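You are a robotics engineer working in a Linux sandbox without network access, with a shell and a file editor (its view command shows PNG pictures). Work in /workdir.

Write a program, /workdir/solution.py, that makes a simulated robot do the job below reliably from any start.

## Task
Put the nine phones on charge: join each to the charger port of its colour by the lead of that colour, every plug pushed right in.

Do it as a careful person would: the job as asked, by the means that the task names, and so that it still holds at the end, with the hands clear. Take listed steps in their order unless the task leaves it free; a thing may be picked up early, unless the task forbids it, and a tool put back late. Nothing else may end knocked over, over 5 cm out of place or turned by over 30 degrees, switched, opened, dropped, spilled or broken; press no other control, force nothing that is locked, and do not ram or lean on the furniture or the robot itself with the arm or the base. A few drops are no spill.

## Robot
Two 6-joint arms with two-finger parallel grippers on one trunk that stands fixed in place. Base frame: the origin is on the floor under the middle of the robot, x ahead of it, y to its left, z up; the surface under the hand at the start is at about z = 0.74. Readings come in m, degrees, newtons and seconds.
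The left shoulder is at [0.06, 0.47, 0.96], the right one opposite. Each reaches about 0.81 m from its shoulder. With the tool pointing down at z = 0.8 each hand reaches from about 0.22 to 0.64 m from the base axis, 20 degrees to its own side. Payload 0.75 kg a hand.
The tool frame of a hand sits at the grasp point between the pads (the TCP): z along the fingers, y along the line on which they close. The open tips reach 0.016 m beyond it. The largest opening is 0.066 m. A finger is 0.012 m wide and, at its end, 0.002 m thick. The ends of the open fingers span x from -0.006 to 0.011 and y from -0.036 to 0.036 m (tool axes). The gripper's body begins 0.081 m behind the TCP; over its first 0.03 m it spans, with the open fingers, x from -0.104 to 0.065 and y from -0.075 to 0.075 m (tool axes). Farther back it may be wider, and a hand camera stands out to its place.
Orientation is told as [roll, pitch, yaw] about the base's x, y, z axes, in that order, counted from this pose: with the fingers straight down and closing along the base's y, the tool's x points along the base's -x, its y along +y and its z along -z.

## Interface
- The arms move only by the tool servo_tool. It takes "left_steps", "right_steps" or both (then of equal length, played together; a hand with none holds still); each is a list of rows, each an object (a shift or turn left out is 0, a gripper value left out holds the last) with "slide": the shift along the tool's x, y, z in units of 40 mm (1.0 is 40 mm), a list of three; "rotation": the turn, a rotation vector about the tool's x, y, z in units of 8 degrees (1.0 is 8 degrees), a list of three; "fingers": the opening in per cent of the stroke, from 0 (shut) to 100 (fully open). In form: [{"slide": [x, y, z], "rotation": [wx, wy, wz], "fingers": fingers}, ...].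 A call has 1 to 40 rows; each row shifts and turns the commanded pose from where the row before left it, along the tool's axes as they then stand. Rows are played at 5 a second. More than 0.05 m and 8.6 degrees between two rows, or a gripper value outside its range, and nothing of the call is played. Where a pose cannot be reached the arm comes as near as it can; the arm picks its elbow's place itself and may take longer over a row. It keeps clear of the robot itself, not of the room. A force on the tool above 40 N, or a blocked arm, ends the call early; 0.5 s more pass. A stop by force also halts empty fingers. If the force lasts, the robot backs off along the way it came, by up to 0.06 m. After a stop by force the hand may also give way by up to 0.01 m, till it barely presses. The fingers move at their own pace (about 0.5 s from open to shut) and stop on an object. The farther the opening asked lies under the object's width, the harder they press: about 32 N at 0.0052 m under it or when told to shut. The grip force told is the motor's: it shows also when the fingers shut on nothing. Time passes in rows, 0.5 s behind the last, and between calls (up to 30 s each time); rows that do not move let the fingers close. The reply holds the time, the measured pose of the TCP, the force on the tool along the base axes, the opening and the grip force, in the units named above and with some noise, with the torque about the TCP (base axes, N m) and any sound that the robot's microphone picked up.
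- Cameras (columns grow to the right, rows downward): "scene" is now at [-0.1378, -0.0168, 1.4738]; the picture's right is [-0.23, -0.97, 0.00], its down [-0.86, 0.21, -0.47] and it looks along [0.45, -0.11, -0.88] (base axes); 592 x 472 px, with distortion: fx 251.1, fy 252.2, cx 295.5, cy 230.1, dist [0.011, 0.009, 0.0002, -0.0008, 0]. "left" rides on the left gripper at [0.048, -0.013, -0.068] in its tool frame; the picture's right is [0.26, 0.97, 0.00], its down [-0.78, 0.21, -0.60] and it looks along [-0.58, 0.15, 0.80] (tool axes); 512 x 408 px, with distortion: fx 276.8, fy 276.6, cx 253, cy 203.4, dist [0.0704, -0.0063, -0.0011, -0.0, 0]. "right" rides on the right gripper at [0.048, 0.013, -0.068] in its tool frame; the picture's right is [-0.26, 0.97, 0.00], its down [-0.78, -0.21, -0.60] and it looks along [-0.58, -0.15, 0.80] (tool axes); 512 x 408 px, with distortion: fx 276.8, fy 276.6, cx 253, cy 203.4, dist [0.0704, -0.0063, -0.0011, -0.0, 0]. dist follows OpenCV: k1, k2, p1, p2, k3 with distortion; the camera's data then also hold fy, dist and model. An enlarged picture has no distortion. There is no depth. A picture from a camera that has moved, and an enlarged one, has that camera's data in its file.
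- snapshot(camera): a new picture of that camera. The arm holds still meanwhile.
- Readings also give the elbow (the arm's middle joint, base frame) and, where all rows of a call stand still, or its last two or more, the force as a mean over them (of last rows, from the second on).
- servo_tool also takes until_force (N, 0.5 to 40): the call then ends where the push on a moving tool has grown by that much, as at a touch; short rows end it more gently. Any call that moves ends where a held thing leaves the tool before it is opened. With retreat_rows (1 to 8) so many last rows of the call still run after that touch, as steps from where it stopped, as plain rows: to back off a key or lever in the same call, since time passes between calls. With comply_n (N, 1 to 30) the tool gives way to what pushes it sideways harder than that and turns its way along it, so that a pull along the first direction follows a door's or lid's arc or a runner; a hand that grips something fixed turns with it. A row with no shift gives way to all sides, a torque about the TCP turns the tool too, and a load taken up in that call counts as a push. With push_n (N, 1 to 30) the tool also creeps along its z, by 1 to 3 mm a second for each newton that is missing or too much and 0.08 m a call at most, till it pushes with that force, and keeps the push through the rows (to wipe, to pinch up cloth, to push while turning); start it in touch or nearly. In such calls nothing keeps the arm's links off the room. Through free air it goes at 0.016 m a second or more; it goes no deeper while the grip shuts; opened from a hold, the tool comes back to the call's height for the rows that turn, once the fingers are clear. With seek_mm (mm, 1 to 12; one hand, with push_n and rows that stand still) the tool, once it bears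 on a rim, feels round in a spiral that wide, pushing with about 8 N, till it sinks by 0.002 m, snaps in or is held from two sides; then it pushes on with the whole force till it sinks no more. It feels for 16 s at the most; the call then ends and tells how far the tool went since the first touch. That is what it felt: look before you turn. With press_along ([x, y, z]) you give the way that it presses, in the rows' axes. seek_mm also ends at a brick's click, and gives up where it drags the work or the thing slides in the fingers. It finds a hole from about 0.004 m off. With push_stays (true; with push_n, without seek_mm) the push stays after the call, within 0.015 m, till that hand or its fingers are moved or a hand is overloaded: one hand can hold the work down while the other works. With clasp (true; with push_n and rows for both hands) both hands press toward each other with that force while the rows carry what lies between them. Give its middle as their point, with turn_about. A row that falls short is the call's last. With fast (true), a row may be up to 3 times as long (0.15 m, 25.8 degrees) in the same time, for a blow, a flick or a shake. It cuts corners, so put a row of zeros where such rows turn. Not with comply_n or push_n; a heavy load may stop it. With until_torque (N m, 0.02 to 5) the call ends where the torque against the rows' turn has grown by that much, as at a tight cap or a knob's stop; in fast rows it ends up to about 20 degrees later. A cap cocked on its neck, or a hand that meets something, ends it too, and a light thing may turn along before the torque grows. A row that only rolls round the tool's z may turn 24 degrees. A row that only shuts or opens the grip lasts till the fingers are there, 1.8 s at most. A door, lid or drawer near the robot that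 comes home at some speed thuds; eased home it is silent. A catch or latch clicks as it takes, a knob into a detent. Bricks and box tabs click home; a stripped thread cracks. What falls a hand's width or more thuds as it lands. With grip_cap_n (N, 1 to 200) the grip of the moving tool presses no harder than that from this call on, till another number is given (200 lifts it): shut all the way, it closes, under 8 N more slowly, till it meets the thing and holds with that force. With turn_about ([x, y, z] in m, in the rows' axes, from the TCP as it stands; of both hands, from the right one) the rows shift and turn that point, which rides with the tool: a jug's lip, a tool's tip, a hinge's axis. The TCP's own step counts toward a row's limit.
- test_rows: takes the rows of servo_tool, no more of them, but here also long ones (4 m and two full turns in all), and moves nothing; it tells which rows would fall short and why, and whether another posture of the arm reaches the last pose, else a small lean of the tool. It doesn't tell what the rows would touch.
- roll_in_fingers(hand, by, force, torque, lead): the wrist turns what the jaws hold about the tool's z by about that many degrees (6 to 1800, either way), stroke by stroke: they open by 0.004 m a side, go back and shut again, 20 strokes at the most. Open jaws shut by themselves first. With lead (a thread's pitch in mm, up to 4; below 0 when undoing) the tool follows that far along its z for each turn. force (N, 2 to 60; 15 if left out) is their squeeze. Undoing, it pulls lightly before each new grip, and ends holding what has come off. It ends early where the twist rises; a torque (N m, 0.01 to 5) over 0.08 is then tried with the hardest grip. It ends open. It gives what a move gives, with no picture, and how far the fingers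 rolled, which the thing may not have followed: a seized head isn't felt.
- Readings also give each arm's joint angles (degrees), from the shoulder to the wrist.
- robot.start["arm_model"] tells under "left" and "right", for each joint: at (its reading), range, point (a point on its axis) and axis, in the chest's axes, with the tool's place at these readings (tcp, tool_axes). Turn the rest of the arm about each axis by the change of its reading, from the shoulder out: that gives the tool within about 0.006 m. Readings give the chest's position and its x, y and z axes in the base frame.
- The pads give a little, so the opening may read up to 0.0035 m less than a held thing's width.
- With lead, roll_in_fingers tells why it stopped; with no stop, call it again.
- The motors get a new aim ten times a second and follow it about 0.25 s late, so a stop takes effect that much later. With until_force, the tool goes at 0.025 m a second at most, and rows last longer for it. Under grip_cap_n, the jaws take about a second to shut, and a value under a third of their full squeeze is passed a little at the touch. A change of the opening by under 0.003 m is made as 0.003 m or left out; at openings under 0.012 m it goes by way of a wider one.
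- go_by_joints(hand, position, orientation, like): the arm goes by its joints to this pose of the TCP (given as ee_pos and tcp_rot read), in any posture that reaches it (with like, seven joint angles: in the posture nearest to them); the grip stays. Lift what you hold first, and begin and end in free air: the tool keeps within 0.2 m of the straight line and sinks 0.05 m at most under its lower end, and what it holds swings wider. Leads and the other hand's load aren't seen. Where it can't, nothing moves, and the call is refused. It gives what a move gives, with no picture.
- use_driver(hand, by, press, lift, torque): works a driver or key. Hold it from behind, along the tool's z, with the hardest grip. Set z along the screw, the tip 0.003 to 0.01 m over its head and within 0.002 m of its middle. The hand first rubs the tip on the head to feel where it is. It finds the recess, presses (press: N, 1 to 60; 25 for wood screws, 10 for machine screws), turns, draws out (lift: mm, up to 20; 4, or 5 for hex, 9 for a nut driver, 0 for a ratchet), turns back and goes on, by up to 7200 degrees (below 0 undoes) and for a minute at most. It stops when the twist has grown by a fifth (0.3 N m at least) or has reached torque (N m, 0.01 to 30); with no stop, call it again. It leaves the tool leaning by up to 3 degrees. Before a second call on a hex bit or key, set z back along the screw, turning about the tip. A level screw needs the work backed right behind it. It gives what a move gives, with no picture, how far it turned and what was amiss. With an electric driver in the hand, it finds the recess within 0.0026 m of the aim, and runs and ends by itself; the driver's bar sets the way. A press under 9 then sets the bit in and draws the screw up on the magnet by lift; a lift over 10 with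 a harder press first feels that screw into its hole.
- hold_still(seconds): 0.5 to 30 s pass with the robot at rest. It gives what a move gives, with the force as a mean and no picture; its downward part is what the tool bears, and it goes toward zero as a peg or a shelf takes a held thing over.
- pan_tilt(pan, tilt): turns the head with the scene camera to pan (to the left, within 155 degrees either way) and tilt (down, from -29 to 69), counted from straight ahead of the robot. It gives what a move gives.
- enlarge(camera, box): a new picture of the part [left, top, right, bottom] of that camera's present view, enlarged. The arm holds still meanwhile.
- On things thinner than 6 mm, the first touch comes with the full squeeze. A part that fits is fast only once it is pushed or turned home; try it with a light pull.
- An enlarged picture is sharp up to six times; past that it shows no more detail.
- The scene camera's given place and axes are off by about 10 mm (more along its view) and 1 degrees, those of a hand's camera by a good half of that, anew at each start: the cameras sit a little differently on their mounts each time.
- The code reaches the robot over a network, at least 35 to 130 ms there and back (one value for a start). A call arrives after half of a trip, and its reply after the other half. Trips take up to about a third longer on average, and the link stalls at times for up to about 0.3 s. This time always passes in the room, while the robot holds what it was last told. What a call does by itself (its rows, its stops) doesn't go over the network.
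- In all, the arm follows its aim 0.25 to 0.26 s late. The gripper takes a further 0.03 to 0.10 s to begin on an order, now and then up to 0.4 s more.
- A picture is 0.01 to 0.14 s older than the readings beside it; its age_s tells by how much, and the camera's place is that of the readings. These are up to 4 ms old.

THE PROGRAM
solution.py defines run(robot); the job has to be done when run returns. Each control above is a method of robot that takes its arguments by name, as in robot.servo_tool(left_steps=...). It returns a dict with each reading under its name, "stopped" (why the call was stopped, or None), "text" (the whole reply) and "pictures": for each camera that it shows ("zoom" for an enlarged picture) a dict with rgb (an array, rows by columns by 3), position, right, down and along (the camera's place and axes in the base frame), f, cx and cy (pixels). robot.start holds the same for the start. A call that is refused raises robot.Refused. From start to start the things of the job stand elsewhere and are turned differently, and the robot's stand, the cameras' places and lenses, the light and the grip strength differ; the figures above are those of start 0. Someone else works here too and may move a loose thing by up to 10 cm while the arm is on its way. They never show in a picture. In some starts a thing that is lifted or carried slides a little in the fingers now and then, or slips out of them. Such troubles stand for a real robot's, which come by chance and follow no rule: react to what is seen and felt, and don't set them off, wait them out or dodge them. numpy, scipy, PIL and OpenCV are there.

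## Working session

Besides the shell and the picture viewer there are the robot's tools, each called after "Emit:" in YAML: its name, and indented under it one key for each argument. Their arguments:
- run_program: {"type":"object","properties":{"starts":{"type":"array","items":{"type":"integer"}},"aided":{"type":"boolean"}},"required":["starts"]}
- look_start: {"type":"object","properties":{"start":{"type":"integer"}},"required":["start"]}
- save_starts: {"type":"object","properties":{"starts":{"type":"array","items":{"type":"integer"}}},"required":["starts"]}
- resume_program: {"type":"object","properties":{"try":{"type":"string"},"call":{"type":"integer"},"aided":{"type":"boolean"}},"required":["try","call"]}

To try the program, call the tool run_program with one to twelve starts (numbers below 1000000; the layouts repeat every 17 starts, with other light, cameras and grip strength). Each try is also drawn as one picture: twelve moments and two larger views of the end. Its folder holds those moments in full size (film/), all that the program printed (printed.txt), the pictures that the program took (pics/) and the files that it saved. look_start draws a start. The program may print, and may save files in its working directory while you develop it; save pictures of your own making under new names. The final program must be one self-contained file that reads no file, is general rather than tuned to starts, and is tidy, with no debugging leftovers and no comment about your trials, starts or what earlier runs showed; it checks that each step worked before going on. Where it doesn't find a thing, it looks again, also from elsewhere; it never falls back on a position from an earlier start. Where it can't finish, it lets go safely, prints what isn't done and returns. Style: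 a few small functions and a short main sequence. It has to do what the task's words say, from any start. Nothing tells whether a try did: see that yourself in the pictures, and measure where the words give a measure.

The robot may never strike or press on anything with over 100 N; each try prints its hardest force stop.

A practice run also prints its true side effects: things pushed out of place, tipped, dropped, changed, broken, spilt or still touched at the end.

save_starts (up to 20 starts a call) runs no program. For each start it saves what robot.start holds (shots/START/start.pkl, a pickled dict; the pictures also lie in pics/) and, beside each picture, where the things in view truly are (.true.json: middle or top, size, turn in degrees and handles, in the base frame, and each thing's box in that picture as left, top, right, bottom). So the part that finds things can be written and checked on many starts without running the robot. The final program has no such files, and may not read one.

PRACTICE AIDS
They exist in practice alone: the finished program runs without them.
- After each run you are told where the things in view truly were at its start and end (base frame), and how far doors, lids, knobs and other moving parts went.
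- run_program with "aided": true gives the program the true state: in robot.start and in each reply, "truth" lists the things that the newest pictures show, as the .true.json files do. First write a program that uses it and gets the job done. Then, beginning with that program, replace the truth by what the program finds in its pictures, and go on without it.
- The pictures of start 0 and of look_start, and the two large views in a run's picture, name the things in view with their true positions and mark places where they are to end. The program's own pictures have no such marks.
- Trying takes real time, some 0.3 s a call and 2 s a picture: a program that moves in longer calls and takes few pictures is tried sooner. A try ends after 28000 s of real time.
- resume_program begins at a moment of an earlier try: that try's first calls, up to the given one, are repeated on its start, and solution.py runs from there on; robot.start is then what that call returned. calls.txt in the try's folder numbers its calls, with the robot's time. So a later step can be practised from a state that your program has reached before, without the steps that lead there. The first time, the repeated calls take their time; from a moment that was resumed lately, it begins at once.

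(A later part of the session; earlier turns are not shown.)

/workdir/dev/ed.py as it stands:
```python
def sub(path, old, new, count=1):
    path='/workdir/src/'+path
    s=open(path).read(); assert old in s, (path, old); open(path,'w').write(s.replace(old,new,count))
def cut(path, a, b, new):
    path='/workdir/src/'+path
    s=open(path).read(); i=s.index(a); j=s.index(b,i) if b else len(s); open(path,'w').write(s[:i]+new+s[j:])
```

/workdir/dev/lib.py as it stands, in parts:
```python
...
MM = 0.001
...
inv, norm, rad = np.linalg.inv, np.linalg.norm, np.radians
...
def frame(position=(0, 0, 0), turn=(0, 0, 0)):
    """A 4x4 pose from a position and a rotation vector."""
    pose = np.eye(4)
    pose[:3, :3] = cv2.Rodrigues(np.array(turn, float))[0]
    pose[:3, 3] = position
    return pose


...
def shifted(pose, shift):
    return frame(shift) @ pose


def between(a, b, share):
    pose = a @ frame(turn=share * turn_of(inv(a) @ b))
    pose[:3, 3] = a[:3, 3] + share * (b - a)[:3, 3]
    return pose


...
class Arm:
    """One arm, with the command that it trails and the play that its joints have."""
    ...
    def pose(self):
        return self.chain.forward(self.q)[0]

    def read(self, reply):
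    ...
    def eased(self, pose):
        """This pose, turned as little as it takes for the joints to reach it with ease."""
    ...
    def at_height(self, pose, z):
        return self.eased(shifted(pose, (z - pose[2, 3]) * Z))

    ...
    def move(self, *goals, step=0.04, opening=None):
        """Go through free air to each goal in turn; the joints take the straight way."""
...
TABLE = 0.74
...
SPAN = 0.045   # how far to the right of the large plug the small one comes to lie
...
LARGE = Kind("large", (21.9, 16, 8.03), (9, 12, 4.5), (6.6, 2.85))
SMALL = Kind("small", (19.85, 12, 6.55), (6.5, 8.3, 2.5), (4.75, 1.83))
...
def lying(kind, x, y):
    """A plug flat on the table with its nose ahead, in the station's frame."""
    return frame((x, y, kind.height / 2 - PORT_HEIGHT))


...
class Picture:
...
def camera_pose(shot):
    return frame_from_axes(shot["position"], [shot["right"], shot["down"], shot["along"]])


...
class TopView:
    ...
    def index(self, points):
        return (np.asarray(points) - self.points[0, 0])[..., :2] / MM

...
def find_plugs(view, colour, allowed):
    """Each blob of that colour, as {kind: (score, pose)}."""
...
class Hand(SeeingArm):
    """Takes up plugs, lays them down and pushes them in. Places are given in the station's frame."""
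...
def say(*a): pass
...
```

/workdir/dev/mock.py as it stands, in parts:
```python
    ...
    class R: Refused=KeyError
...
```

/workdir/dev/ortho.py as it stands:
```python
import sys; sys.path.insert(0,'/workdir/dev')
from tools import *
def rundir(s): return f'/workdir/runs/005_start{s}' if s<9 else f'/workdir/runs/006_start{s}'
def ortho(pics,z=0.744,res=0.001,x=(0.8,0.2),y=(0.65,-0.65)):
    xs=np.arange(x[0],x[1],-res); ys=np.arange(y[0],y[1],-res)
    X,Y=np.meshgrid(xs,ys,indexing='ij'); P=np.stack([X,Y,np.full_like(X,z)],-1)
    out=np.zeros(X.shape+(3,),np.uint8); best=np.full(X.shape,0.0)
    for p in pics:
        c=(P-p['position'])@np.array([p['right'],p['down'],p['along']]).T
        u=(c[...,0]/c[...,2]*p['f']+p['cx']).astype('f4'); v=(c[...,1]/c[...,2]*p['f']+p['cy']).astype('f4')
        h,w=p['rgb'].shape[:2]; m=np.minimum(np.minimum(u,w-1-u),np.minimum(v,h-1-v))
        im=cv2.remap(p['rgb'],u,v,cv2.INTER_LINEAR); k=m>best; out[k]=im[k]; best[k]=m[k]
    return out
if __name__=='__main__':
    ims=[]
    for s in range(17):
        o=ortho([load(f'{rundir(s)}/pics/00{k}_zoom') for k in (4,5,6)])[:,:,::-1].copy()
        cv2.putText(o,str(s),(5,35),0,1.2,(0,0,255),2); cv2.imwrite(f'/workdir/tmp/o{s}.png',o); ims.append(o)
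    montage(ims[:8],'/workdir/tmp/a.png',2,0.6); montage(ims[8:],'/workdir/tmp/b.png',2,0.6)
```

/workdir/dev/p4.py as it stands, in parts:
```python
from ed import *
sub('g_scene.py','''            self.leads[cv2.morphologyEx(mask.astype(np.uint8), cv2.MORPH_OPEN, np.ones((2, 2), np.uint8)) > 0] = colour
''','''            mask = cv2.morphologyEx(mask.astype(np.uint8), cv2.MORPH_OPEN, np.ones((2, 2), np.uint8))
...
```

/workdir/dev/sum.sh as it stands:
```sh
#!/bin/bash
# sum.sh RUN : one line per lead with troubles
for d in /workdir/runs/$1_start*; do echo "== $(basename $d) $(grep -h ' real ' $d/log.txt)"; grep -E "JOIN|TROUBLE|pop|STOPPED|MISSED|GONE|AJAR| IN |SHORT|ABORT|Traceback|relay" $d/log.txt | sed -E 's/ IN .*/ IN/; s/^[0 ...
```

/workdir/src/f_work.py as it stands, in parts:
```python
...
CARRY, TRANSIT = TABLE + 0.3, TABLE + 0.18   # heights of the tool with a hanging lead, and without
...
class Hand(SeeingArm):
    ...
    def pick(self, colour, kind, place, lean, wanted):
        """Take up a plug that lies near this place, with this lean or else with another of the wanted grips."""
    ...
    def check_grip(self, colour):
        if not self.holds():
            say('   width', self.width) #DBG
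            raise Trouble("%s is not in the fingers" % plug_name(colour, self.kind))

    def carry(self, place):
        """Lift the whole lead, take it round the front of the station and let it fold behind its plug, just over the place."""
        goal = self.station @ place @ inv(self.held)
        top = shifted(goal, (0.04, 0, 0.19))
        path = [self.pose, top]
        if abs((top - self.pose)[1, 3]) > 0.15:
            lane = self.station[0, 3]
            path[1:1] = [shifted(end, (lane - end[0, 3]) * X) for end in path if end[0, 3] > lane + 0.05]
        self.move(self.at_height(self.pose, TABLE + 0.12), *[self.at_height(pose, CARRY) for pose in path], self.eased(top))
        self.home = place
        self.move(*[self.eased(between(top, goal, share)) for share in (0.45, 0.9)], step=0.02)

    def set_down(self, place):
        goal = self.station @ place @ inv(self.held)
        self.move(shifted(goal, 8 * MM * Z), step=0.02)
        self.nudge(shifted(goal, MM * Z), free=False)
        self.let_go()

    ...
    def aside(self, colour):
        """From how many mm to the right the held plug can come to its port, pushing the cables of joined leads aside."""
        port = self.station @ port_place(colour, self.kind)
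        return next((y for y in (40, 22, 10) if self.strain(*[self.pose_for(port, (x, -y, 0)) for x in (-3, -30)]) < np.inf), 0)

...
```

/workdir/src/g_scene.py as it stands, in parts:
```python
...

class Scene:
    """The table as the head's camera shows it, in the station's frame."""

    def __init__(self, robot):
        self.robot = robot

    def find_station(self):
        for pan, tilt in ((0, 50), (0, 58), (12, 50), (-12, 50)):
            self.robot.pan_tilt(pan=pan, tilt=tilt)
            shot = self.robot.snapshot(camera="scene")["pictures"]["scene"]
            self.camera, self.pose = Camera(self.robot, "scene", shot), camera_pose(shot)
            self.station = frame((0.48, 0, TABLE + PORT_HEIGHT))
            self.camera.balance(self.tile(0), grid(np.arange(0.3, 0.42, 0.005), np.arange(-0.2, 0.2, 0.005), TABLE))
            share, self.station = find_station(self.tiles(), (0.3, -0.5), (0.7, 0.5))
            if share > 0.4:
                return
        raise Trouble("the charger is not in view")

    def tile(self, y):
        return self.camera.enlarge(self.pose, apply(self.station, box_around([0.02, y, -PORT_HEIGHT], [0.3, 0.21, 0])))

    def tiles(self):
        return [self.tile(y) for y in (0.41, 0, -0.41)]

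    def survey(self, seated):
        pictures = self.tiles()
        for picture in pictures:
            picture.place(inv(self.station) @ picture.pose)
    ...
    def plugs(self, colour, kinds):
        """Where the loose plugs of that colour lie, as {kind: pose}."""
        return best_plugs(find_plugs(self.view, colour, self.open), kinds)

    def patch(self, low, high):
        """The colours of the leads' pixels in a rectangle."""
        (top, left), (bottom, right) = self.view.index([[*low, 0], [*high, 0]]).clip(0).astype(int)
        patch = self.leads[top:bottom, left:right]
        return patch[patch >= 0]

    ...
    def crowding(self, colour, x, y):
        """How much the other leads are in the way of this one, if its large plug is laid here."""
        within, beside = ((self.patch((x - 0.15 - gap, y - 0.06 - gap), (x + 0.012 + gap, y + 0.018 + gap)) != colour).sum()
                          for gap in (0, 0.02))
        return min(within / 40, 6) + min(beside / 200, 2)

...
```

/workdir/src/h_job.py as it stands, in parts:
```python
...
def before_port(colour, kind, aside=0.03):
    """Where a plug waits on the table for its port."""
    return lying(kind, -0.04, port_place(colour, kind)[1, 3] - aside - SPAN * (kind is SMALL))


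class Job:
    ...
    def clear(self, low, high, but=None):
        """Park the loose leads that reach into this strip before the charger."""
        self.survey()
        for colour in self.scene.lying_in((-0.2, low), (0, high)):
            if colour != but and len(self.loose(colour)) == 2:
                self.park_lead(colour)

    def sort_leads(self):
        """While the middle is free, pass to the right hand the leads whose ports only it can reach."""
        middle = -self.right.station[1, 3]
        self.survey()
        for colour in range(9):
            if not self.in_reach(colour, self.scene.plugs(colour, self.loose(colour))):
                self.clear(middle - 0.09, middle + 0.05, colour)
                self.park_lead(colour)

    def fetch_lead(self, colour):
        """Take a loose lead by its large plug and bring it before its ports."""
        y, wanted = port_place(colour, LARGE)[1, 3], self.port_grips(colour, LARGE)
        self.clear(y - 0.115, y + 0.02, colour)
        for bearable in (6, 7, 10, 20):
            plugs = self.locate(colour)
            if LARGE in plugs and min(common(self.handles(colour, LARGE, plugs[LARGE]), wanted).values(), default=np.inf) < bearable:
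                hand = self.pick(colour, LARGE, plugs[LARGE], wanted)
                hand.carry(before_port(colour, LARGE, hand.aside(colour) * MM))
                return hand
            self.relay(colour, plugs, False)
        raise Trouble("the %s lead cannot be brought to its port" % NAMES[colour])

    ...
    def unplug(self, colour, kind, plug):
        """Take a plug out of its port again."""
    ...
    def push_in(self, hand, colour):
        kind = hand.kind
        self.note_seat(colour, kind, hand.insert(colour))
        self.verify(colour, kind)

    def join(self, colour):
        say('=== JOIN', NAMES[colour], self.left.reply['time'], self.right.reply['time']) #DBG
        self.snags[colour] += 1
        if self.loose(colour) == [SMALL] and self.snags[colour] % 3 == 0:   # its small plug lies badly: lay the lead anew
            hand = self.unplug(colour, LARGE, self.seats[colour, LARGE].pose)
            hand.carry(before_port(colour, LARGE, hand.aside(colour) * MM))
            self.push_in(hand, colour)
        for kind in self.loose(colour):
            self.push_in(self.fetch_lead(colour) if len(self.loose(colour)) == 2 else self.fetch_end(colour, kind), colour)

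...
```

View /workdir/tmp/a.png

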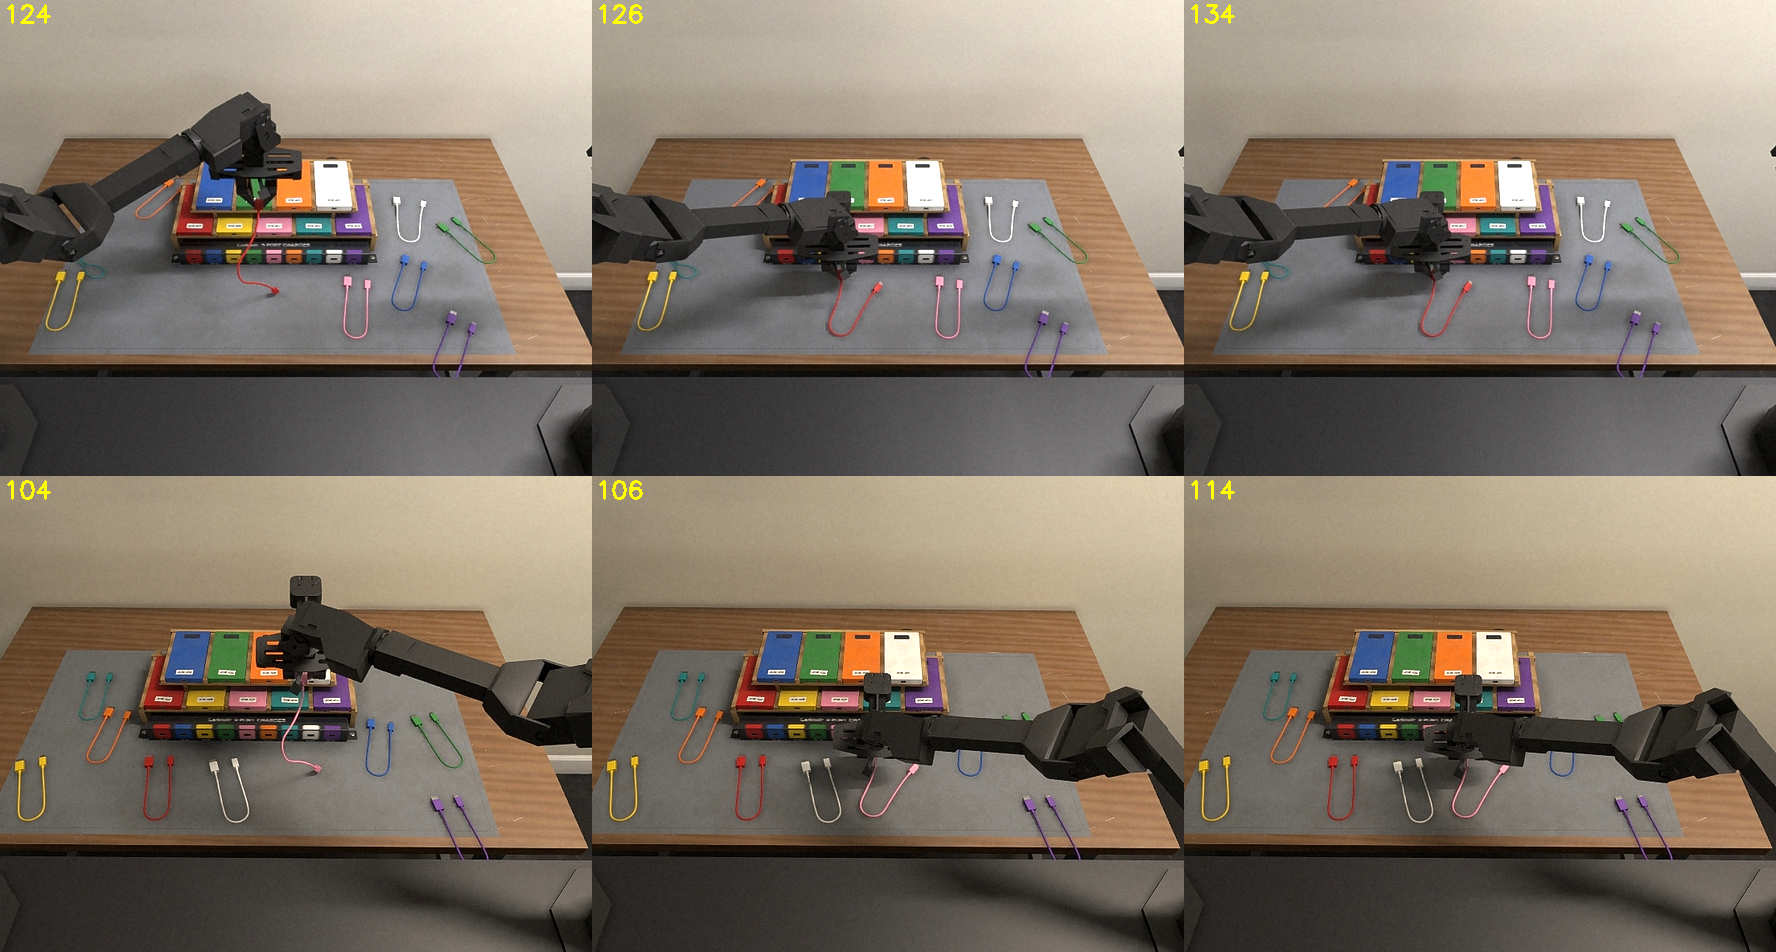

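```bash
cd /workdir/dev; cat > p5.py <<'EOF'
from ed import *
cut('f_work.py','    def carry(self, place):','    def set_down(','''    def carry(self, place, margin=0.03):
        """Lift the whole lead, take it round the front of the station and let it fold behind its plug, just over the place.

        The hanging plug first comes to rest, and is set down a margin to its own side, so that the lead does not cross."""
        goal = self.station @ place @ inv(self.held)
        top = shifted(goal, (0.04, -margin if self.kind is LARGE else margin, 0.19))
        path = [self.pose, top]
        if abs((top - self.pose)[1, 3]) > 0.15:
            lane = self.station[0, 3]
            path[1:1] = [shifted(end, (lane - end[0, 3]) * X) for end in path if end[0, 3] > lane + 0.05]
        self.move(self.at_height(self.pose, TABLE + 0.12), *[self.at_height(pose, CARRY) for pose in path])
        self.home = place
        self.read(self.robot.hold_still(seconds=1.5))
        self.move(*[self.eased(between(top, goal, share)) for share in (0, 0.35, 0.7)], step=0.025)

''')
sub('g_scene.py','''    def tiles(self):
        return [self.tile(y) for y in (0.41, 0, -0.41)]

    def survey(self, seated):
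        pictures = self.tiles()
''','''    def survey(self, seated, middles=TILES):
        pictures = [self.tile(y) for y in middles]
''')
sub('g_scene.py','find_station(self.tiles(),','find_station([self.tile(y) for y in TILES],')
sub('g_scene.py','class Scene:','''TILES = (0.41, 0, -0.41)   # the middles of the pictures that cover the table


class Scene:''')
sub('g_scene.py','''    def patch(self''','''    def shows_right_of(self, colour, y):
        """Whether a plug of that colour lies on the table to the right of this line."""
        return any(score > 0.35 and pose[1, 3] < y for score, pose in (blob[SMALL] for blob in find_plugs(self.view, colour, self.open)))

    def patch(self''')
sub('g_scene.py','y - 0.06 - gap','y - 0.085 - gap')
sub('h_job.py','''    def fetch_lead(self, colour):''','''    def lay_before_port(self, hand, colour):
        """Let the held lead down before its ports, till its small plug is seen to lie on the free side."""
        place = before_port(colour, LARGE, hand.aside(colour) * MM)
        for margin in (0.03, 0.05, 0.08):
            hand.carry(place, margin)
            hand.check_grip(colour)
            self.scene.survey(self.seats, [place[1, 3]])
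            if self.scene.shows_right_of(colour, place[1, 3] - 0.04):
                break
            say('CROSSED') #DBG
        return hand

    def fetch_lead(self, colour):''')
sub('h_job.py','''                hand = self.pick(colour, LARGE, plugs[LARGE], wanted)
                hand.carry(before_port(colour, LARGE, hand.aside(colour) * MM))
                return hand
''','''                return self.lay_before_port(self.pick(colour, LARGE, plugs[LARGE], wanted), colour)
''')
sub('h_job.py','''            hand = self.unplug(colour, LARGE, self.seats[colour, LARGE].pose)
            hand.carry(before_port(colour, LARGE, hand.aside(colour) * MM))
            self.push_in(hand, colour)
''','''            self.push_in(self.lay_before_port(self.unplug(colour, LARGE, self.seats[colour, LARGE].pose), colour), colour)
''')
sub('h_job.py','self.clear(y - 0.115, y + 0.02, colour)','self.clear(y - 0.145, y + 0.02, colour)')
sub('h_job.py','self.clear(middle - 0.09, middle + 0.05, colour)','self.clear(middle - 0.11, middle + 0.05, colour)')
EOF
python p5.py; cd ..; ./build.sh dev; sed -i 's/GONE|AJAR/GONE|CROSSED|AJAR/' dev/sum.sh; cat dev/mock.py
```

```text
"""kinematic mock of the whole job on the saved surveys"""
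import sys, pickle, json, time
import lib; from lib import *
from tools import load
from ortho import rundir
np.set_printoptions(precision=2,suppress=True,linewidth=200)
VERB='-v' in sys.argv
def test(s, seed=0):
    rng=np.random.default_rng(s+100*seed); out=[]
    lib.say=lambda *a: (out.append(' '.join(map(str,a))), VERB and print(*a))
    start=pickle.load(open(f'/workdir/shots/{s}/start.pkl','rb'))
    class R: Refused=KeyError
    R.start=start
    shots=[load(f'{rundir(s)}/pics/00{k}_zoom') for k in (4,5,6)]
    c=Camera(None,'scene',shots[1]); c.balance(Picture(shots[1],camera_pose(shots[1]),c.grey),grid(np.arange(.3,.42,.004),np.arange(-.2,.2,.004),TABLE))
    S=Scene.__new__(Scene); S.tiles=lambda: [Picture(p,camera_pose(p),c.grey) for p in shots]
    S.station=find_station(S.tiles(),(.3,-.5),(.7,.5))[1]; S.survey(set())
    P={k:S.plugs(k,[LARGE,SMALL]) for k in range(9)}
    truth={t['name']:t for t in json.load(open(f'/workdir/shots/{s}/pics/000_scene.true.json'))['things']}
    d=np.median([np.array(truth[NAMES[k]+' large plug']['centre'])-apply(S.station@P[k][LARGE],LARGE.middle) for k in range(9) if NAMES[k]+' large plug' in truth and LARGE in P[k]],0)
    station=frame(S.station[:3,3]+d*[1,1,0])
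    S.survey=lambda seated: None; S.plugs=lambda k,kinds: {a:b for a,b in P[k].items() if a in kinds}
    st=dict(t=0,room=1,relays=0,ins=[])
    def play(self,path,opening=None):
        st['t']+=.2*len(self.rows(path))+.65
        for q in path:
            T=self.chain.forward(q-self.lead(0))[0]
            r=min(clearance(apply(inv(self.station)@T,GRIPPER[np.abs(GRIPPER[:,1])>.02]),STATION),clearance(apply(T,GRIPPER),FOOT)) if self.station is not None else 1
            if r<st['room']: st['room']=r; st['where']=out[-1:] 
        self.aim=path[-1]; self.q=self.goal
        if opening is not None: self.width=opening if opening else st['kind'].width-.0012
    Hand.play=play; Hand.learn=lambda *a:None; Hand.anchor=lambda *a:None
    Hand.fingers=lambda self,o:(play(self,[self.aim]*5,o))
    Hand.look=lambda *a:None
    def spot(self,colour,kind,guess): st['kind']=kind; st['colour']=colour; return self.station@P[colour][kind]
    Hand.spot=spot; lib.fit_plug=lambda pic,c,k,pose,*a,**kw:(pose,1); Hand.measure=lambda s,c,k,p,sp:(p,1)
    Hand.sight_port=lambda self,c,port,*a: port
    def paint(k,x,y):
        S.leads[S.leads==k]=-1; m=np.zeros(S.leads.shape,np.uint8)
        pts=S.view.index([[x+.005,y,0],[x-.135,y,0],[x-.135,y-.045,0],[x+.005,y-.045,0]])[:,::-1].astype(np.int32)
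        cv2.polylines(m,[pts],False,1,4); S.leads[m>0]=k
    def set_down(self,place,old=SETDOWN):
        kind,k=self.kind,st['colour']; old(self,place); st['relays']+=1
        x,y=place[:2,3]
        if (k,LARGE) in J.seats: P[k][SMALL]=place; return
        y+=SPAN*(kind is SMALL); P[k]={LARGE:lying(LARGE,x,y),SMALL:lying(SMALL,x,y-SPAN)}; paint(k,x,y)
    Hand.set_down=set_down
    def press(self,port,aim):
        for f in FORCES[:5]: self.push(self.pose_for(port,8*X),X,f)
        k=st['colour']; y=port_place(k,LARGE)[1,3]
        lean=np.degrees(np.arctan2(self.pose[0,2],-self.pose[2,2])); st['ins'].append('%s%d/%d'%(self.side[0],round(lean),self.aside(k)))
        if self.kind is LARGE: P[k][SMALL]=lying(SMALL,-.03,y-SPAN-self.aside(k)*MM*.9)@frame(turn=-.3*Z)
        S.leads[S.leads==k]=-1
        return True
    Hand.press=press
    J=Job.__new__(Job); J.left,J.right=J.hands=[Hand(R,x) for x in ('left','right')]
    J.seats,J.known,J.snags,J.scene,J.patience={},{},Counter(),S,40
    for h in J.hands: h.station=station.copy(); h.chain.offsets=rad(rng.normal(size=6)*[.4,.4,.4,3,1.5,2.5]); h.park()
    t0=time.time()
    J.attempt(J.sort_leads)
    for k in range(9): J.attempt(J.join,k)
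    print(s,station[:2,3],'seated',len(J.seats),'relays',st['relays'],'t %d cpu %d room %.0f'%(st['t'],time.time()-t0,st['room']*1e3),' '.join(st['ins']))
    print('    ',' | '.join(o[6:] for o in out if o.startswith('relay')), [o for o in out if 'TROUB' in o][:3], '')
SETDOWN=Hand.set_down
for s in [int(a) for a in sys.argv[1:] if a[0]!='-'] or range(17): test(s)
```

```bash
cd /workdir/dev; python - <<'EOF'
s=open('mock.py').read()
s=s.replace("S.tiles=lambda: [Picture(p,camera_pose(p),c.grey) for p in shots]","S.tile=lambda y: Picture(shots[TILES.index(y)],camera_pose(shots[TILES.index(y)]),c.grey)")
s=s.replace("find_station(S.tiles(),","find_station([S.tile(y) for y in TILES],")
s=s.replace("S.survey=lambda seated: None;","S.survey=lambda *a: None; S.shows_right_of=lambda *a: True; R.hold_still=lambda **k: None;")
s=s.replace("    Hand.play=play;","    if not hasattr(Arm,'read0'): Arm.read0=Arm.read\n    Arm.read=lambda self,r: r and self.read0(r)\n    Hand.play=play;")
s=s.replace("[x-.135,y-.045,0],[x+.005,y-.045,0]","[x-.135,y-.04,0],[x-.02,y-.075,0]")
s=s.replace("SMALL:lying(SMALL,x,y-SPAN)}","SMALL:lying(SMALL,x-.025,y-.07)@frame(turn=-.5*Z)}")
s=s.replace("P[k][SMALL]=lying(SMALL,-.03,y-SPAN-self.aside(k)*MM*.9)@frame(turn=-.3*Z)","P[k][SMALL]=lying(SMALL,-.065,y-.08-self.aside(k)*MM*.9)@frame(turn=-.75*Z)")
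open('mock.py','w').write(s)
EOF
(python mock.py 0 1 2 3 4 5 6 7 8 > ../tmp/m1.txt 2>&1 & python mock.py 9 10 11 12 13 14 15 16 > ../tmp/m2.txt 2>&1; wait); cat ../tmp/m1.txt ../tmp/m2.txt | cut -c1-420
```

```text
0 [ 0.48 -0.07] seated 18 relays 6 t 771 cpu 18 room 0 l30/40 l30/40 l30/40 l30/40 l30/40 l30/22 r20/40 r30/40 r30/40 r30/40 r25/40 r30/40 r30/40 r30/40 r30/40 r30/40 r20/40 r30/40
     white True 1.7 large [ 0.21 -0.39] | orange True 13.6 large [-0.06  0.04] | orange True 2.3 large [ 0.12 -0.49] | teal True 12.7 large [-0.06  0.06] | teal True 3.7 large [-0.09 -0.28] | blue False 1.0 large [-0.06  0.06] [] 
1 [0.48 0.03] seated 18 relays 6 t 782 cpu 18 room 0 l30/40 l20/40 l30/40 l25/40 l30/40 l25/40 l30/40 l30/40 r30/40 l30/40 l30/22 r35/40 r25/40 r30/40 r30/40 r30/40 r30/40 r30/40
     pink True 3.3 large [ 0.24 -0.41] | white True 5.1 small [ 0.21 -0.33] | teal True 13.7 large [-0.06 -0.01] | teal True 3.4 large [ 0.15 -0.49] | blue False 0.9 large [-0.06 -0.01] | green False 1.5 large [-0.06 -0.01] [] 
2 [ 0.43 -0.02] seated 18 relays 6 t 770 cpu 19 room 0 l10/40 l20/40 l30/40 l25/40 l35/40 l30/40 r20/40 l30/40 r35/40 r30/40 r10/40 r30/40 r30/40 r30/40 r30/40 r30/40 r10/40 r30/40
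     white True 2.2 large [ 0.24 -0.49] | orange True 13.1 large [-0.06  0.  ] | orange True 6.4 large [ 0.03 -0.49] | teal True 12.7 large [-0.06  0.  ] | teal True 9.0 large [-0.09 -0.32] | blue False 0.9 large [-0.06  0.  ] [] 
3 [0.48 0.03] seated 18 relays 6 t 771 cpu 18 room 0 l30/40 l20/40 l30/40 l25/40 l10/40 l30/40 l30/40 l30/40 l30/40 l30/40 l30/22 r35/40 r20/40 r30/40 r30/40 r30/40 r10/40 r30/40
     white True 1.8 large [ 0.21 -0.48] | teal True 12.3 large [-0.06 -0.01] | teal True 5.5 large [ 0.06 -0.41] | blue False 0.3 large [-0.06 -0.01] | green False 0.3 large [-0.06 -0.01] | pink False 2.0 large [-0.06 -0.04] [] 
4 [0.48 0.03] seated 18 relays 6 t 772 cpu 18 room 0 l10/40 l25/40 l30/40 l25/40 l10/40 l30/40 l30/40 l30/40 r30/40 l30/40 l40/22 r35/40 r10/40 r30/40 r30/40 r30/40 r30/40 r30/40
     pink True 3.6 large [ 0.24 -0.49] | white True 3.4 large [ 0.18 -0.28] | teal True 12.3 large [-0.06 -0.01] | teal True 6.3 large [-0.03 -0.43] | blue False 0.3 large [-0.06 -0.01] | green False 0.4 large [-0.06 -0.01] [] 
5 [ 0.48 -0.06] seated 18 relays 6 t 779 cpu 18 room 0 l30/40 l30/40 l30/40 l30/40 l10/22 l30/40 r25/40 r35/40 r30/40 r30/40 r20/40 r30/40 r30/40 r30/40 r30/40 r30/40 r30/40 r30/40
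     white True 1.7 large [ 0.21 -0.41] | orange True 12.8 large [-0.06  0.04] | orange True 3.7 large [ 0.09 -0.49] | teal True 13.0 large [-0.06  0.06] | teal True 6.5 large [ 0.24 -0.49] | blue False 1.9 large [-0.06  0.04] [] 
6 [0.48 0.03] seated 18 relays 7 t 797 cpu 19 room 0 l10/40 l20/40 l30/40 l25/40 l35/40 l25/40 l30/40 l30/40 r30/40 l30/40 l30/22 r35/40 r30/40 r30/40 r30/40 r30/40 r30/40 r30/40
     teal True 12.4 large [-0.06 -0.03] | teal True 1.7 large [ 0.18 -0.42] | white True 12.4 large [-0.06 -0.01] | white True 3.1 large [-0.09 -0.38] | blue False 0.4 large [-0.06 -0.01] | green False 1.6 large [-0.06 -0.01] | purple True 1.2 large [ 0.09 -0.28] [] 
7 [ 0.48 -0.01] seated 18 relays 7 t 794 cpu 19 room 0 l20/40 l25/40 l30/40 l30/40 l20/40 l30/40 l30/40 l30/22 r10/40 r30/40 r30/40 r30/40 r10/40 r30/40 r30/40 r30/40 r10/40 r30/40
     white True 1.7 large [ 0.24 -0.38] | orange True 12.3 large [-0.06  0.  ] | orange True 1.8 large [ 0.21 -0.49] | teal True 16.0 large [-0.06  0.  ] | teal True 5.8 large [-0.03 -0.49] | blue False 0.4 large [-0.06  0.  ] | green False 1.8 large [-0.06  0.  ] [] 
8 [ 0.48 -0.12] seated 18 relays 7 t 800 cpu 19 room 0 l30/40 l30/40 r20/40 l40/22 r30/40 r30/40 r30/40 r30/40 r10/40 r30/40 r35/40 r30/40 r30/40 r30/40 r20/40 r30/40 r30/22 r25/40
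     yellow True 13.4 large [-0.06  0.1 ] | yellow True 1.9 large [ 0.24 -0.28] | orange True 12.6 large [-0.06  0.1 ] | orange True 2.5 large [-0.06 -0.49] | teal True 12.5 large [-0.06  0.1 ] | teal True 5.7 large [ 0.24 -0.49] | white True 5.1 large [ 0.09 -0.28] [] 
9 [0.48 0.03] seated 18 relays 6 t 770 cpu 18 room 0 l30/40 l20/40 l30/40 l25/40 l30/40 l25/40 l30/40 l30/40 l30/40 l30/40 l30/22 r35/40 r20/40 r30/40 r30/40 r30/40 r10/40 r30/40
     white True 3.0 large [ 0.18 -0.48] | teal True 12.4 large [-0.06 -0.01] | teal True 4.1 large [ 0.03 -0.39] | blue False 0.5 large [-0.06 -0.01] | green False 0.3 large [-0.06 -0.01] | pink False 2.0 large [-0.06 -0.04] [] 
10 [0.48 0.03] seated 18 relays 5 t 752 cpu 18 room 0 l30/40 l20/40 l30/40 l25/40 l30/40 l30/40 l30/40 l30/40 r35/40 l30/40 l30/22 r35/40 r25/40 r30/40 r30/40 r30/40 r30/40 r30/40
     white True 1.7 large [ 0.24 -0.41] | teal True 12.7 large [-0.06 -0.01] | teal True 3.4 large [ 0.15 -0.49] | blue False 1.0 large [-0.06 -0.01] | green False 1.1 large [-0.06 -0.01] [] 
11 [0.48 0.03] seated 18 relays 6 t 778 cpu 18 room 0 l30/40 l20/40 l30/40 l25/40 l25/40 l30/40 l30/40 l30/40 r30/40 l30/40 l20/10 r35/40 r30/40 r30/40 r20/40 r30/40 r35/40 r30/40
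     pink True 3.4 large [ 0.21 -0.43] | white True 10.9 small [ 0.06 -0.53] | teal True 13.2 large [-0.06 -0.01] | teal True 4.6 large [-0.06 -0.39] | blue False 0.5 large [-0.06 -0.01] | green False 0.9 large [-0.06 -0.01] [] 
12 [0.48 0.08] seated 18 relays 4 t 721 cpu 18 room 0 l30/40 l20/40 l30/40 l20/40 l10/40 l25/40 l30/40 l25/40 l30/40 l30/40 l20/40 l30/22 l30/22 r30/40 r35/40 r30/40 r30/40 r30/40
     white True 11.5 small [ 0.24 -0.38] | blue False 3.3 small [-0.06 -0.06] | green False 1.0 large [-0.06 -0.07] | pink False 0.9 large [-0.06 -0.06] [] 
13 [ 0.48 -0.02] seated 18 relays 7 t 804 cpu 18 room 0 l30/40 l25/40 l30/40 l25/40 l30/40 l30/40 r30/40 l35/22 r30/40 r30/40 r30/40 r30/40 r20/40 r30/40 r20/40 r30/40 r30/40 r30/40
     orange True 12.3 large [-0.06  0.  ] | orange True 1.7 large [ 0.21 -0.43] | teal True 14.0 large [-0.06  0.03] | teal True 5.7 large [ 0.06 -0.49] | white True 12.3 large [-0.06  0.  ] | white True 6.6 large [ 0.06 -0.41] | blue False 1.0 large [-0.06  0.  ] [] 
14 [0.48 0.03] seated 18 relays 6 t 767 cpu 18 room 0 l10/40 l20/40 l30/40 l25/40 l10/40 l30/40 l30/40 l30/40 r30/40 l30/40 l25/22 r35/40 r30/40 r30/40 r30/40 r30/40 r30/40 r30/40
     white True 2.6 large [ 0.21 -0.38] | teal True 12.9 large [-0.06 -0.01] | teal True 1.9 large [ 0.24 -0.49] | blue False 3.3 small [-0.06 -0.04] | green False 2.0 large [-0.06 -0.04] | purple False 3.3 large [-0.06 -0.21] [] 
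15 [0.48 0.03] seated 18 relays 6 t 780 cpu 18 room 0 l30/40 l20/40 l30/40 l25/40 l10/40 l30/40 l30/40 l30/40 r30/40 l30/40 l30/22 r35/40 r30/40 r30/40 r20/40 r30/40 r25/40 r30/40
     teal True 12.8 large [-0.06 -0.01] | teal True 1.7 large [ 0.21 -0.45] | white True 12.6 large [-0.06 -0.01] | white True 4.2 large [ 0.06 -0.36] | blue False 0.3 large [-0.06 -0.01] | green False 1.3 large [-0.06 -0.01] [] 
16 [ 0.44 -0.12] seated 18 relays 7 t 788 cpu 21 room 0 l30/40 l30/40 r10/40 l30/22 l30/22 r30/40 r20/40 r30/40 r10/40 r30/40 r30/40 r30/40 r30/40 r30/40 r20/40 r30/40 r30/40 r30/40
     orange True 13.6 large [-0.06  0.09] | orange True 1.4 large [-0.09 -0.49] | teal True 12.5 large [-0.06  0.09] | teal True 1.8 large [ 0.24 -0.43] | yellow False 4.1 large [-0.06  0.32] | white True 5.4 large [ 0.09 -0.49] | purple False 4.4 large [-0.09 -0.21] [] 
```

Emit:
run_program:
  starts: [54,63,50,53]

```text
start 54: the program ran to its end; ended at 1236 s after 1117 calls; force stops 0; side effects: none; picture: runs/028_start54/film.png
truly, at the start (base frame, m): red charging lead middle [0.351, 0.195, 0.742]; red large plug middle [0.43, 0.214, 0.744], turned -92.0 degrees; red small plug middle [0.427, 0.172, 0.743], turned -92.0 degrees; blue charging lead middle [0.427, -0.264, 0.742]; blue large plug middle [0.508, -0.273, 0.744], turned -111.0 degrees; blue small plug middle [0.491, -0.311, 0.743], turned -111.0 degrees; yellow charging lead middle [0.363, 0.411, 0.742]; yellow large plug middle [0.445, 0.414, 0.744], turned -103.0 degrees; yellow small plug middle [0.433, 0.374, 0.743], turned -103.0 degrees; green charging lead middle [0.589, -0.353, 0.742]; green large plug middle [0.67, -0.367, 0.744], turned -115.0 degrees; green small plug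 middle [0.65, -0.405, 0.743], turned -115.0 degrees; pink charging lead middle [0.292, -0.208, 0.742]; pink large plug middle [0.345, -0.145, 0.744], turned -55.0 degrees; pink small plug middle [0.367, -0.181, 0.743], turned -55.0 degrees; orange charging lead middle [0.514, 0.304, 0.742]
truly, at the end (base frame, m): red charging lead middle [0.421, 0.18, 0.773]; red large plug middle [0.47, 0.202, 0.762], turned -90.0 degrees; red small plug middle [0.51, 0.202, 0.797], turned -90.0 degrees; blue charging lead middle [0.462, 0.131, 0.782]; blue large plug middle [0.47, 0.159, 0.762], turned -90.0 degrees; blue small plug middle [0.55, 0.159, 0.834], turned -90.0 degrees; yellow charging lead middle [0.421, 0.099, 0.767]; yellow large plug middle [0.469, 0.117, 0.762], turned -92.0 degrees; yellow small plug middle [0.51, 0.116, 0.797], turned -90.0 degrees; green charging lead middle [0.456, 0.058, 0.791]; green large plug middle [0.47, 0.073, 0.762], turned -90.0 degrees; green small plug middle [0.55, 0.073, 0.835], turned -90.0 degrees; pink charging lead middle [0.42, 0.011, 0.773]; pink large plug middle [0.47, 0.03, 0.762], turned -90.0 degrees; pink small plug middle [0.51, 0.03, 0.797], turned -90.0 degrees; orange charging lead middle [0.454, -0.025, 0.795]

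start 63: the program ran to its end; ended at 1693 s after 1489 calls; force stops 0; side effects: none; picture: runs/028_start63/film.png
truly, at the start (base frame, m): red charging lead middle [0.346, 0.242, 0.742]; red large plug middle [0.422, 0.272, 0.744], turned -83.0 degrees; red small plug middle [0.425, 0.23, 0.743], turned -83.0 degrees; blue charging lead middle [0.447, -0.186, 0.742]; blue large plug middle [0.528, -0.179, 0.744], turned -100.0 degrees; blue small plug middle [0.519, -0.22, 0.743], turned -100.0 degrees; yellow charging lead middle [0.341, 0.477, 0.742]; yellow large plug middle [0.409, 0.523, 0.744], turned -71.0 degrees; yellow small plug middle [0.42, 0.482, 0.743], turned -71.0 degrees; green charging lead middle [0.467, -0.322, 0.742]; green large plug middle [0.536, -0.277, 0.744], turned -72.0 degrees; green small plug middle [0.547, -0.318, 0.743], turned -72.0 degrees; pink charging lead middle [0.245, -0.179, 0.741]; pink large plug middle [0.311, -0.131, 0.744], turned -69.0 degrees; pink small plug middle [0.324, -0.171, 0.743], turned -69.0 degrees; orange charging lead middle [0.472, 0.374, 0.742]
truly, at the end (base frame, m): red charging lead middle [0.421, 0.231, 0.772]; red large plug middle [0.469, 0.252, 0.762], turned -92.0 degrees; red small plug middle [0.51, 0.252, 0.797], turned -90.0 degrees; blue charging lead middle [0.461, 0.193, 0.776]; blue large plug middle [0.47, 0.209, 0.762], turned -90.0 degrees; yellow charging lead middle [0.421, 0.147, 0.77]; yellow large plug middle [0.469, 0.166, 0.762], turned -90.0 degrees; yellow small plug middle [0.51, 0.166, 0.797], turned -90.0 degrees; green charging lead middle [0.457, 0.109, 0.801]; green large plug middle [0.47, 0.123, 0.762], turned -90.0 degrees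; pink charging lead middle [0.423, 0.057, 0.771]; pink large plug middle [0.469, 0.08, 0.762], turned -90.0 degrees; orange charging lead middle [0.401, -0.001, 0.746]; orange large plug middle [0.439, -0.044, 0.744], turned 96.0 degrees; orange small plug middle [0.466, 0.06, 0.747], turned 167.0 degrees; teal charging lead middle [0.421, -0.022, 0.764]
aborted

start 50: the program ran to its end; ended at 1252 s after 1095 calls; force stops 0; side effects: none; picture: runs/028_start50/film.png
truly, at the start (base frame, m): red charging lead middle [0.235, 0.187, 0.742]; red large plug middle [0.316, 0.187, 0.744], turned -105.0 degrees; red small plug middle [0.304, 0.147, 0.743], turned -105.0 degrees; blue charging lead middle [0.378, -0.44, 0.742]; blue large plug middle [0.455, -0.414, 0.744], turned -86.0 degrees; blue small plug middle [0.456, -0.456, 0.743], turned -86.0 degrees; yellow charging lead middle [0.268, 0.329, 0.742]; yellow large plug middle [0.347, 0.309, 0.744], turned -119.0 degrees; yellow small plug middle [0.325, 0.274, 0.743], turned -119.0 degrees; green charging lead middle [0.447, -0.511, 0.742]; green large plug middle [0.519, -0.473, 0.744], turned -77.0 degrees; green small plug middle [0.526, -0.515, 0.743], turned -77.0 degrees; pink charging lead middle [0.315, -0.414, 0.743]; pink large plug middle [0.394, -0.388, 0.744], turned -85.0 degrees; pink small plug middle [0.391, -0.432, 0.744], turned -86.0 degrees; orange charging lead middle [0.58, 0.164, 0.742]
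truly, at the end (base frame, m): red charging lead middle [0.372, 0.029, 0.772]; red large plug middle [0.419, 0.052, 0.762], turned -90.0 degrees; red small plug middle [0.46, 0.051, 0.797], turned -90.0 degrees; blue charging lead middle [0.403, -0.008, 0.789]; blue large plug middle [0.42, 0.009, 0.762], turned -90.0 degrees; yellow charging lead middle [0.372, -0.055, 0.769]; yellow large plug middle [0.42, -0.034, 0.762], turned -90.0 degrees; yellow small plug middle [0.46, -0.035, 0.797], turned -90.0 degrees; green charging lead middle [0.404, -0.091, 0.793]; green large plug middle [0.42, -0.077, 0.762], turned -90.0 degrees; green small plug middle [0.5, -0.077, 0.835], turned -90.0 degrees; pink charging lead middle [0.369, -0.139, 0.774]; pink large plug middle [0.419, -0.12, 0.762], turned -91.0 degrees; pink small plug middle [0.46, -0.121, 0.797], turned -90.0 degrees; orange charging lead middle [0.404, -0.179, 0.788]; orange large plug middle [0.419, -0.163, 0.762], turned -90.0 degrees

start 53: the program ran to its end; ended at 1060 s after 989 calls; force stops 0; side effects: none; picture: runs/028_start53/film.png
truly, at the start (base frame, m): red charging lead middle [0.239, 0.317, 0.742]; red large plug middle [0.318, 0.299, 0.744], turned -118.0 degrees; red small plug middle [0.297, 0.263, 0.743], turned -118.0 degrees; blue charging lead middle [0.498, -0.335, 0.742]; blue large plug middle [0.567, -0.292, 0.744], turned -72.0 degrees; blue small plug middle [0.577, -0.332, 0.743], turned -72.0 degrees; yellow charging lead middle [0.308, 0.342, 0.742]; yellow large plug middle [0.384, 0.359, 0.744], turned -84.0 degrees; yellow small plug middle [0.386, 0.317, 0.743], turned -84.0 degrees; green charging lead middle [0.482, -0.458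, 0.742]; green large plug middle [0.556, -0.422, 0.744], turned -79.0 degrees; green small plug middle [0.562, -0.464, 0.743], turned -79.0 degrees; pink charging lead middle [0.236, -0.226, 0.742]; pink large plug middle [0.302, -0.178, 0.744], turned -69.0 degrees; pink small plug middle [0.315, -0.219, 0.743], turned -69.0 degrees; orange charging lead middle [0.409, 0.281, 0.742]
truly, at the end (base frame, m): red charging lead middle [0.371, 0.131, 0.774]; red large plug middle [0.419, 0.152, 0.762], turned -90.0 degrees; red small plug middle [0.46, 0.152, 0.797], turned -90.0 degrees; blue charging lead middle [0.405, 0.094, 0.793]; blue large plug middle [0.419, 0.109, 0.762], turned -90.0 degrees; blue small plug middle [0.5, 0.109, 0.835], turned -90.0 degrees; yellow charging lead middle [0.366, 0.058, 0.775]; yellow large plug middle [0.42, 0.066, 0.762], turned -90.0 degrees; yellow small plug middle [0.46, 0.066, 0.797], turned -90.0 degrees; green charging lead middle [0.403, 0.01, 0.794]; green large plug middle [0.419, 0.023, 0.762], turned -90.0 degrees; green small plug middle [0.5, 0.023, 0.835], turned -90.0 degrees; pink charging lead middle [0.375, -0.041, 0.762]; pink large plug middle [0.42, -0.02, 0.762], turned -90.0 degrees; pink small plug middle [0.46, -0.021, 0.796], turned -90.0 degrees; orange charging lead middle [0.403, -0.075, 0.796]
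```

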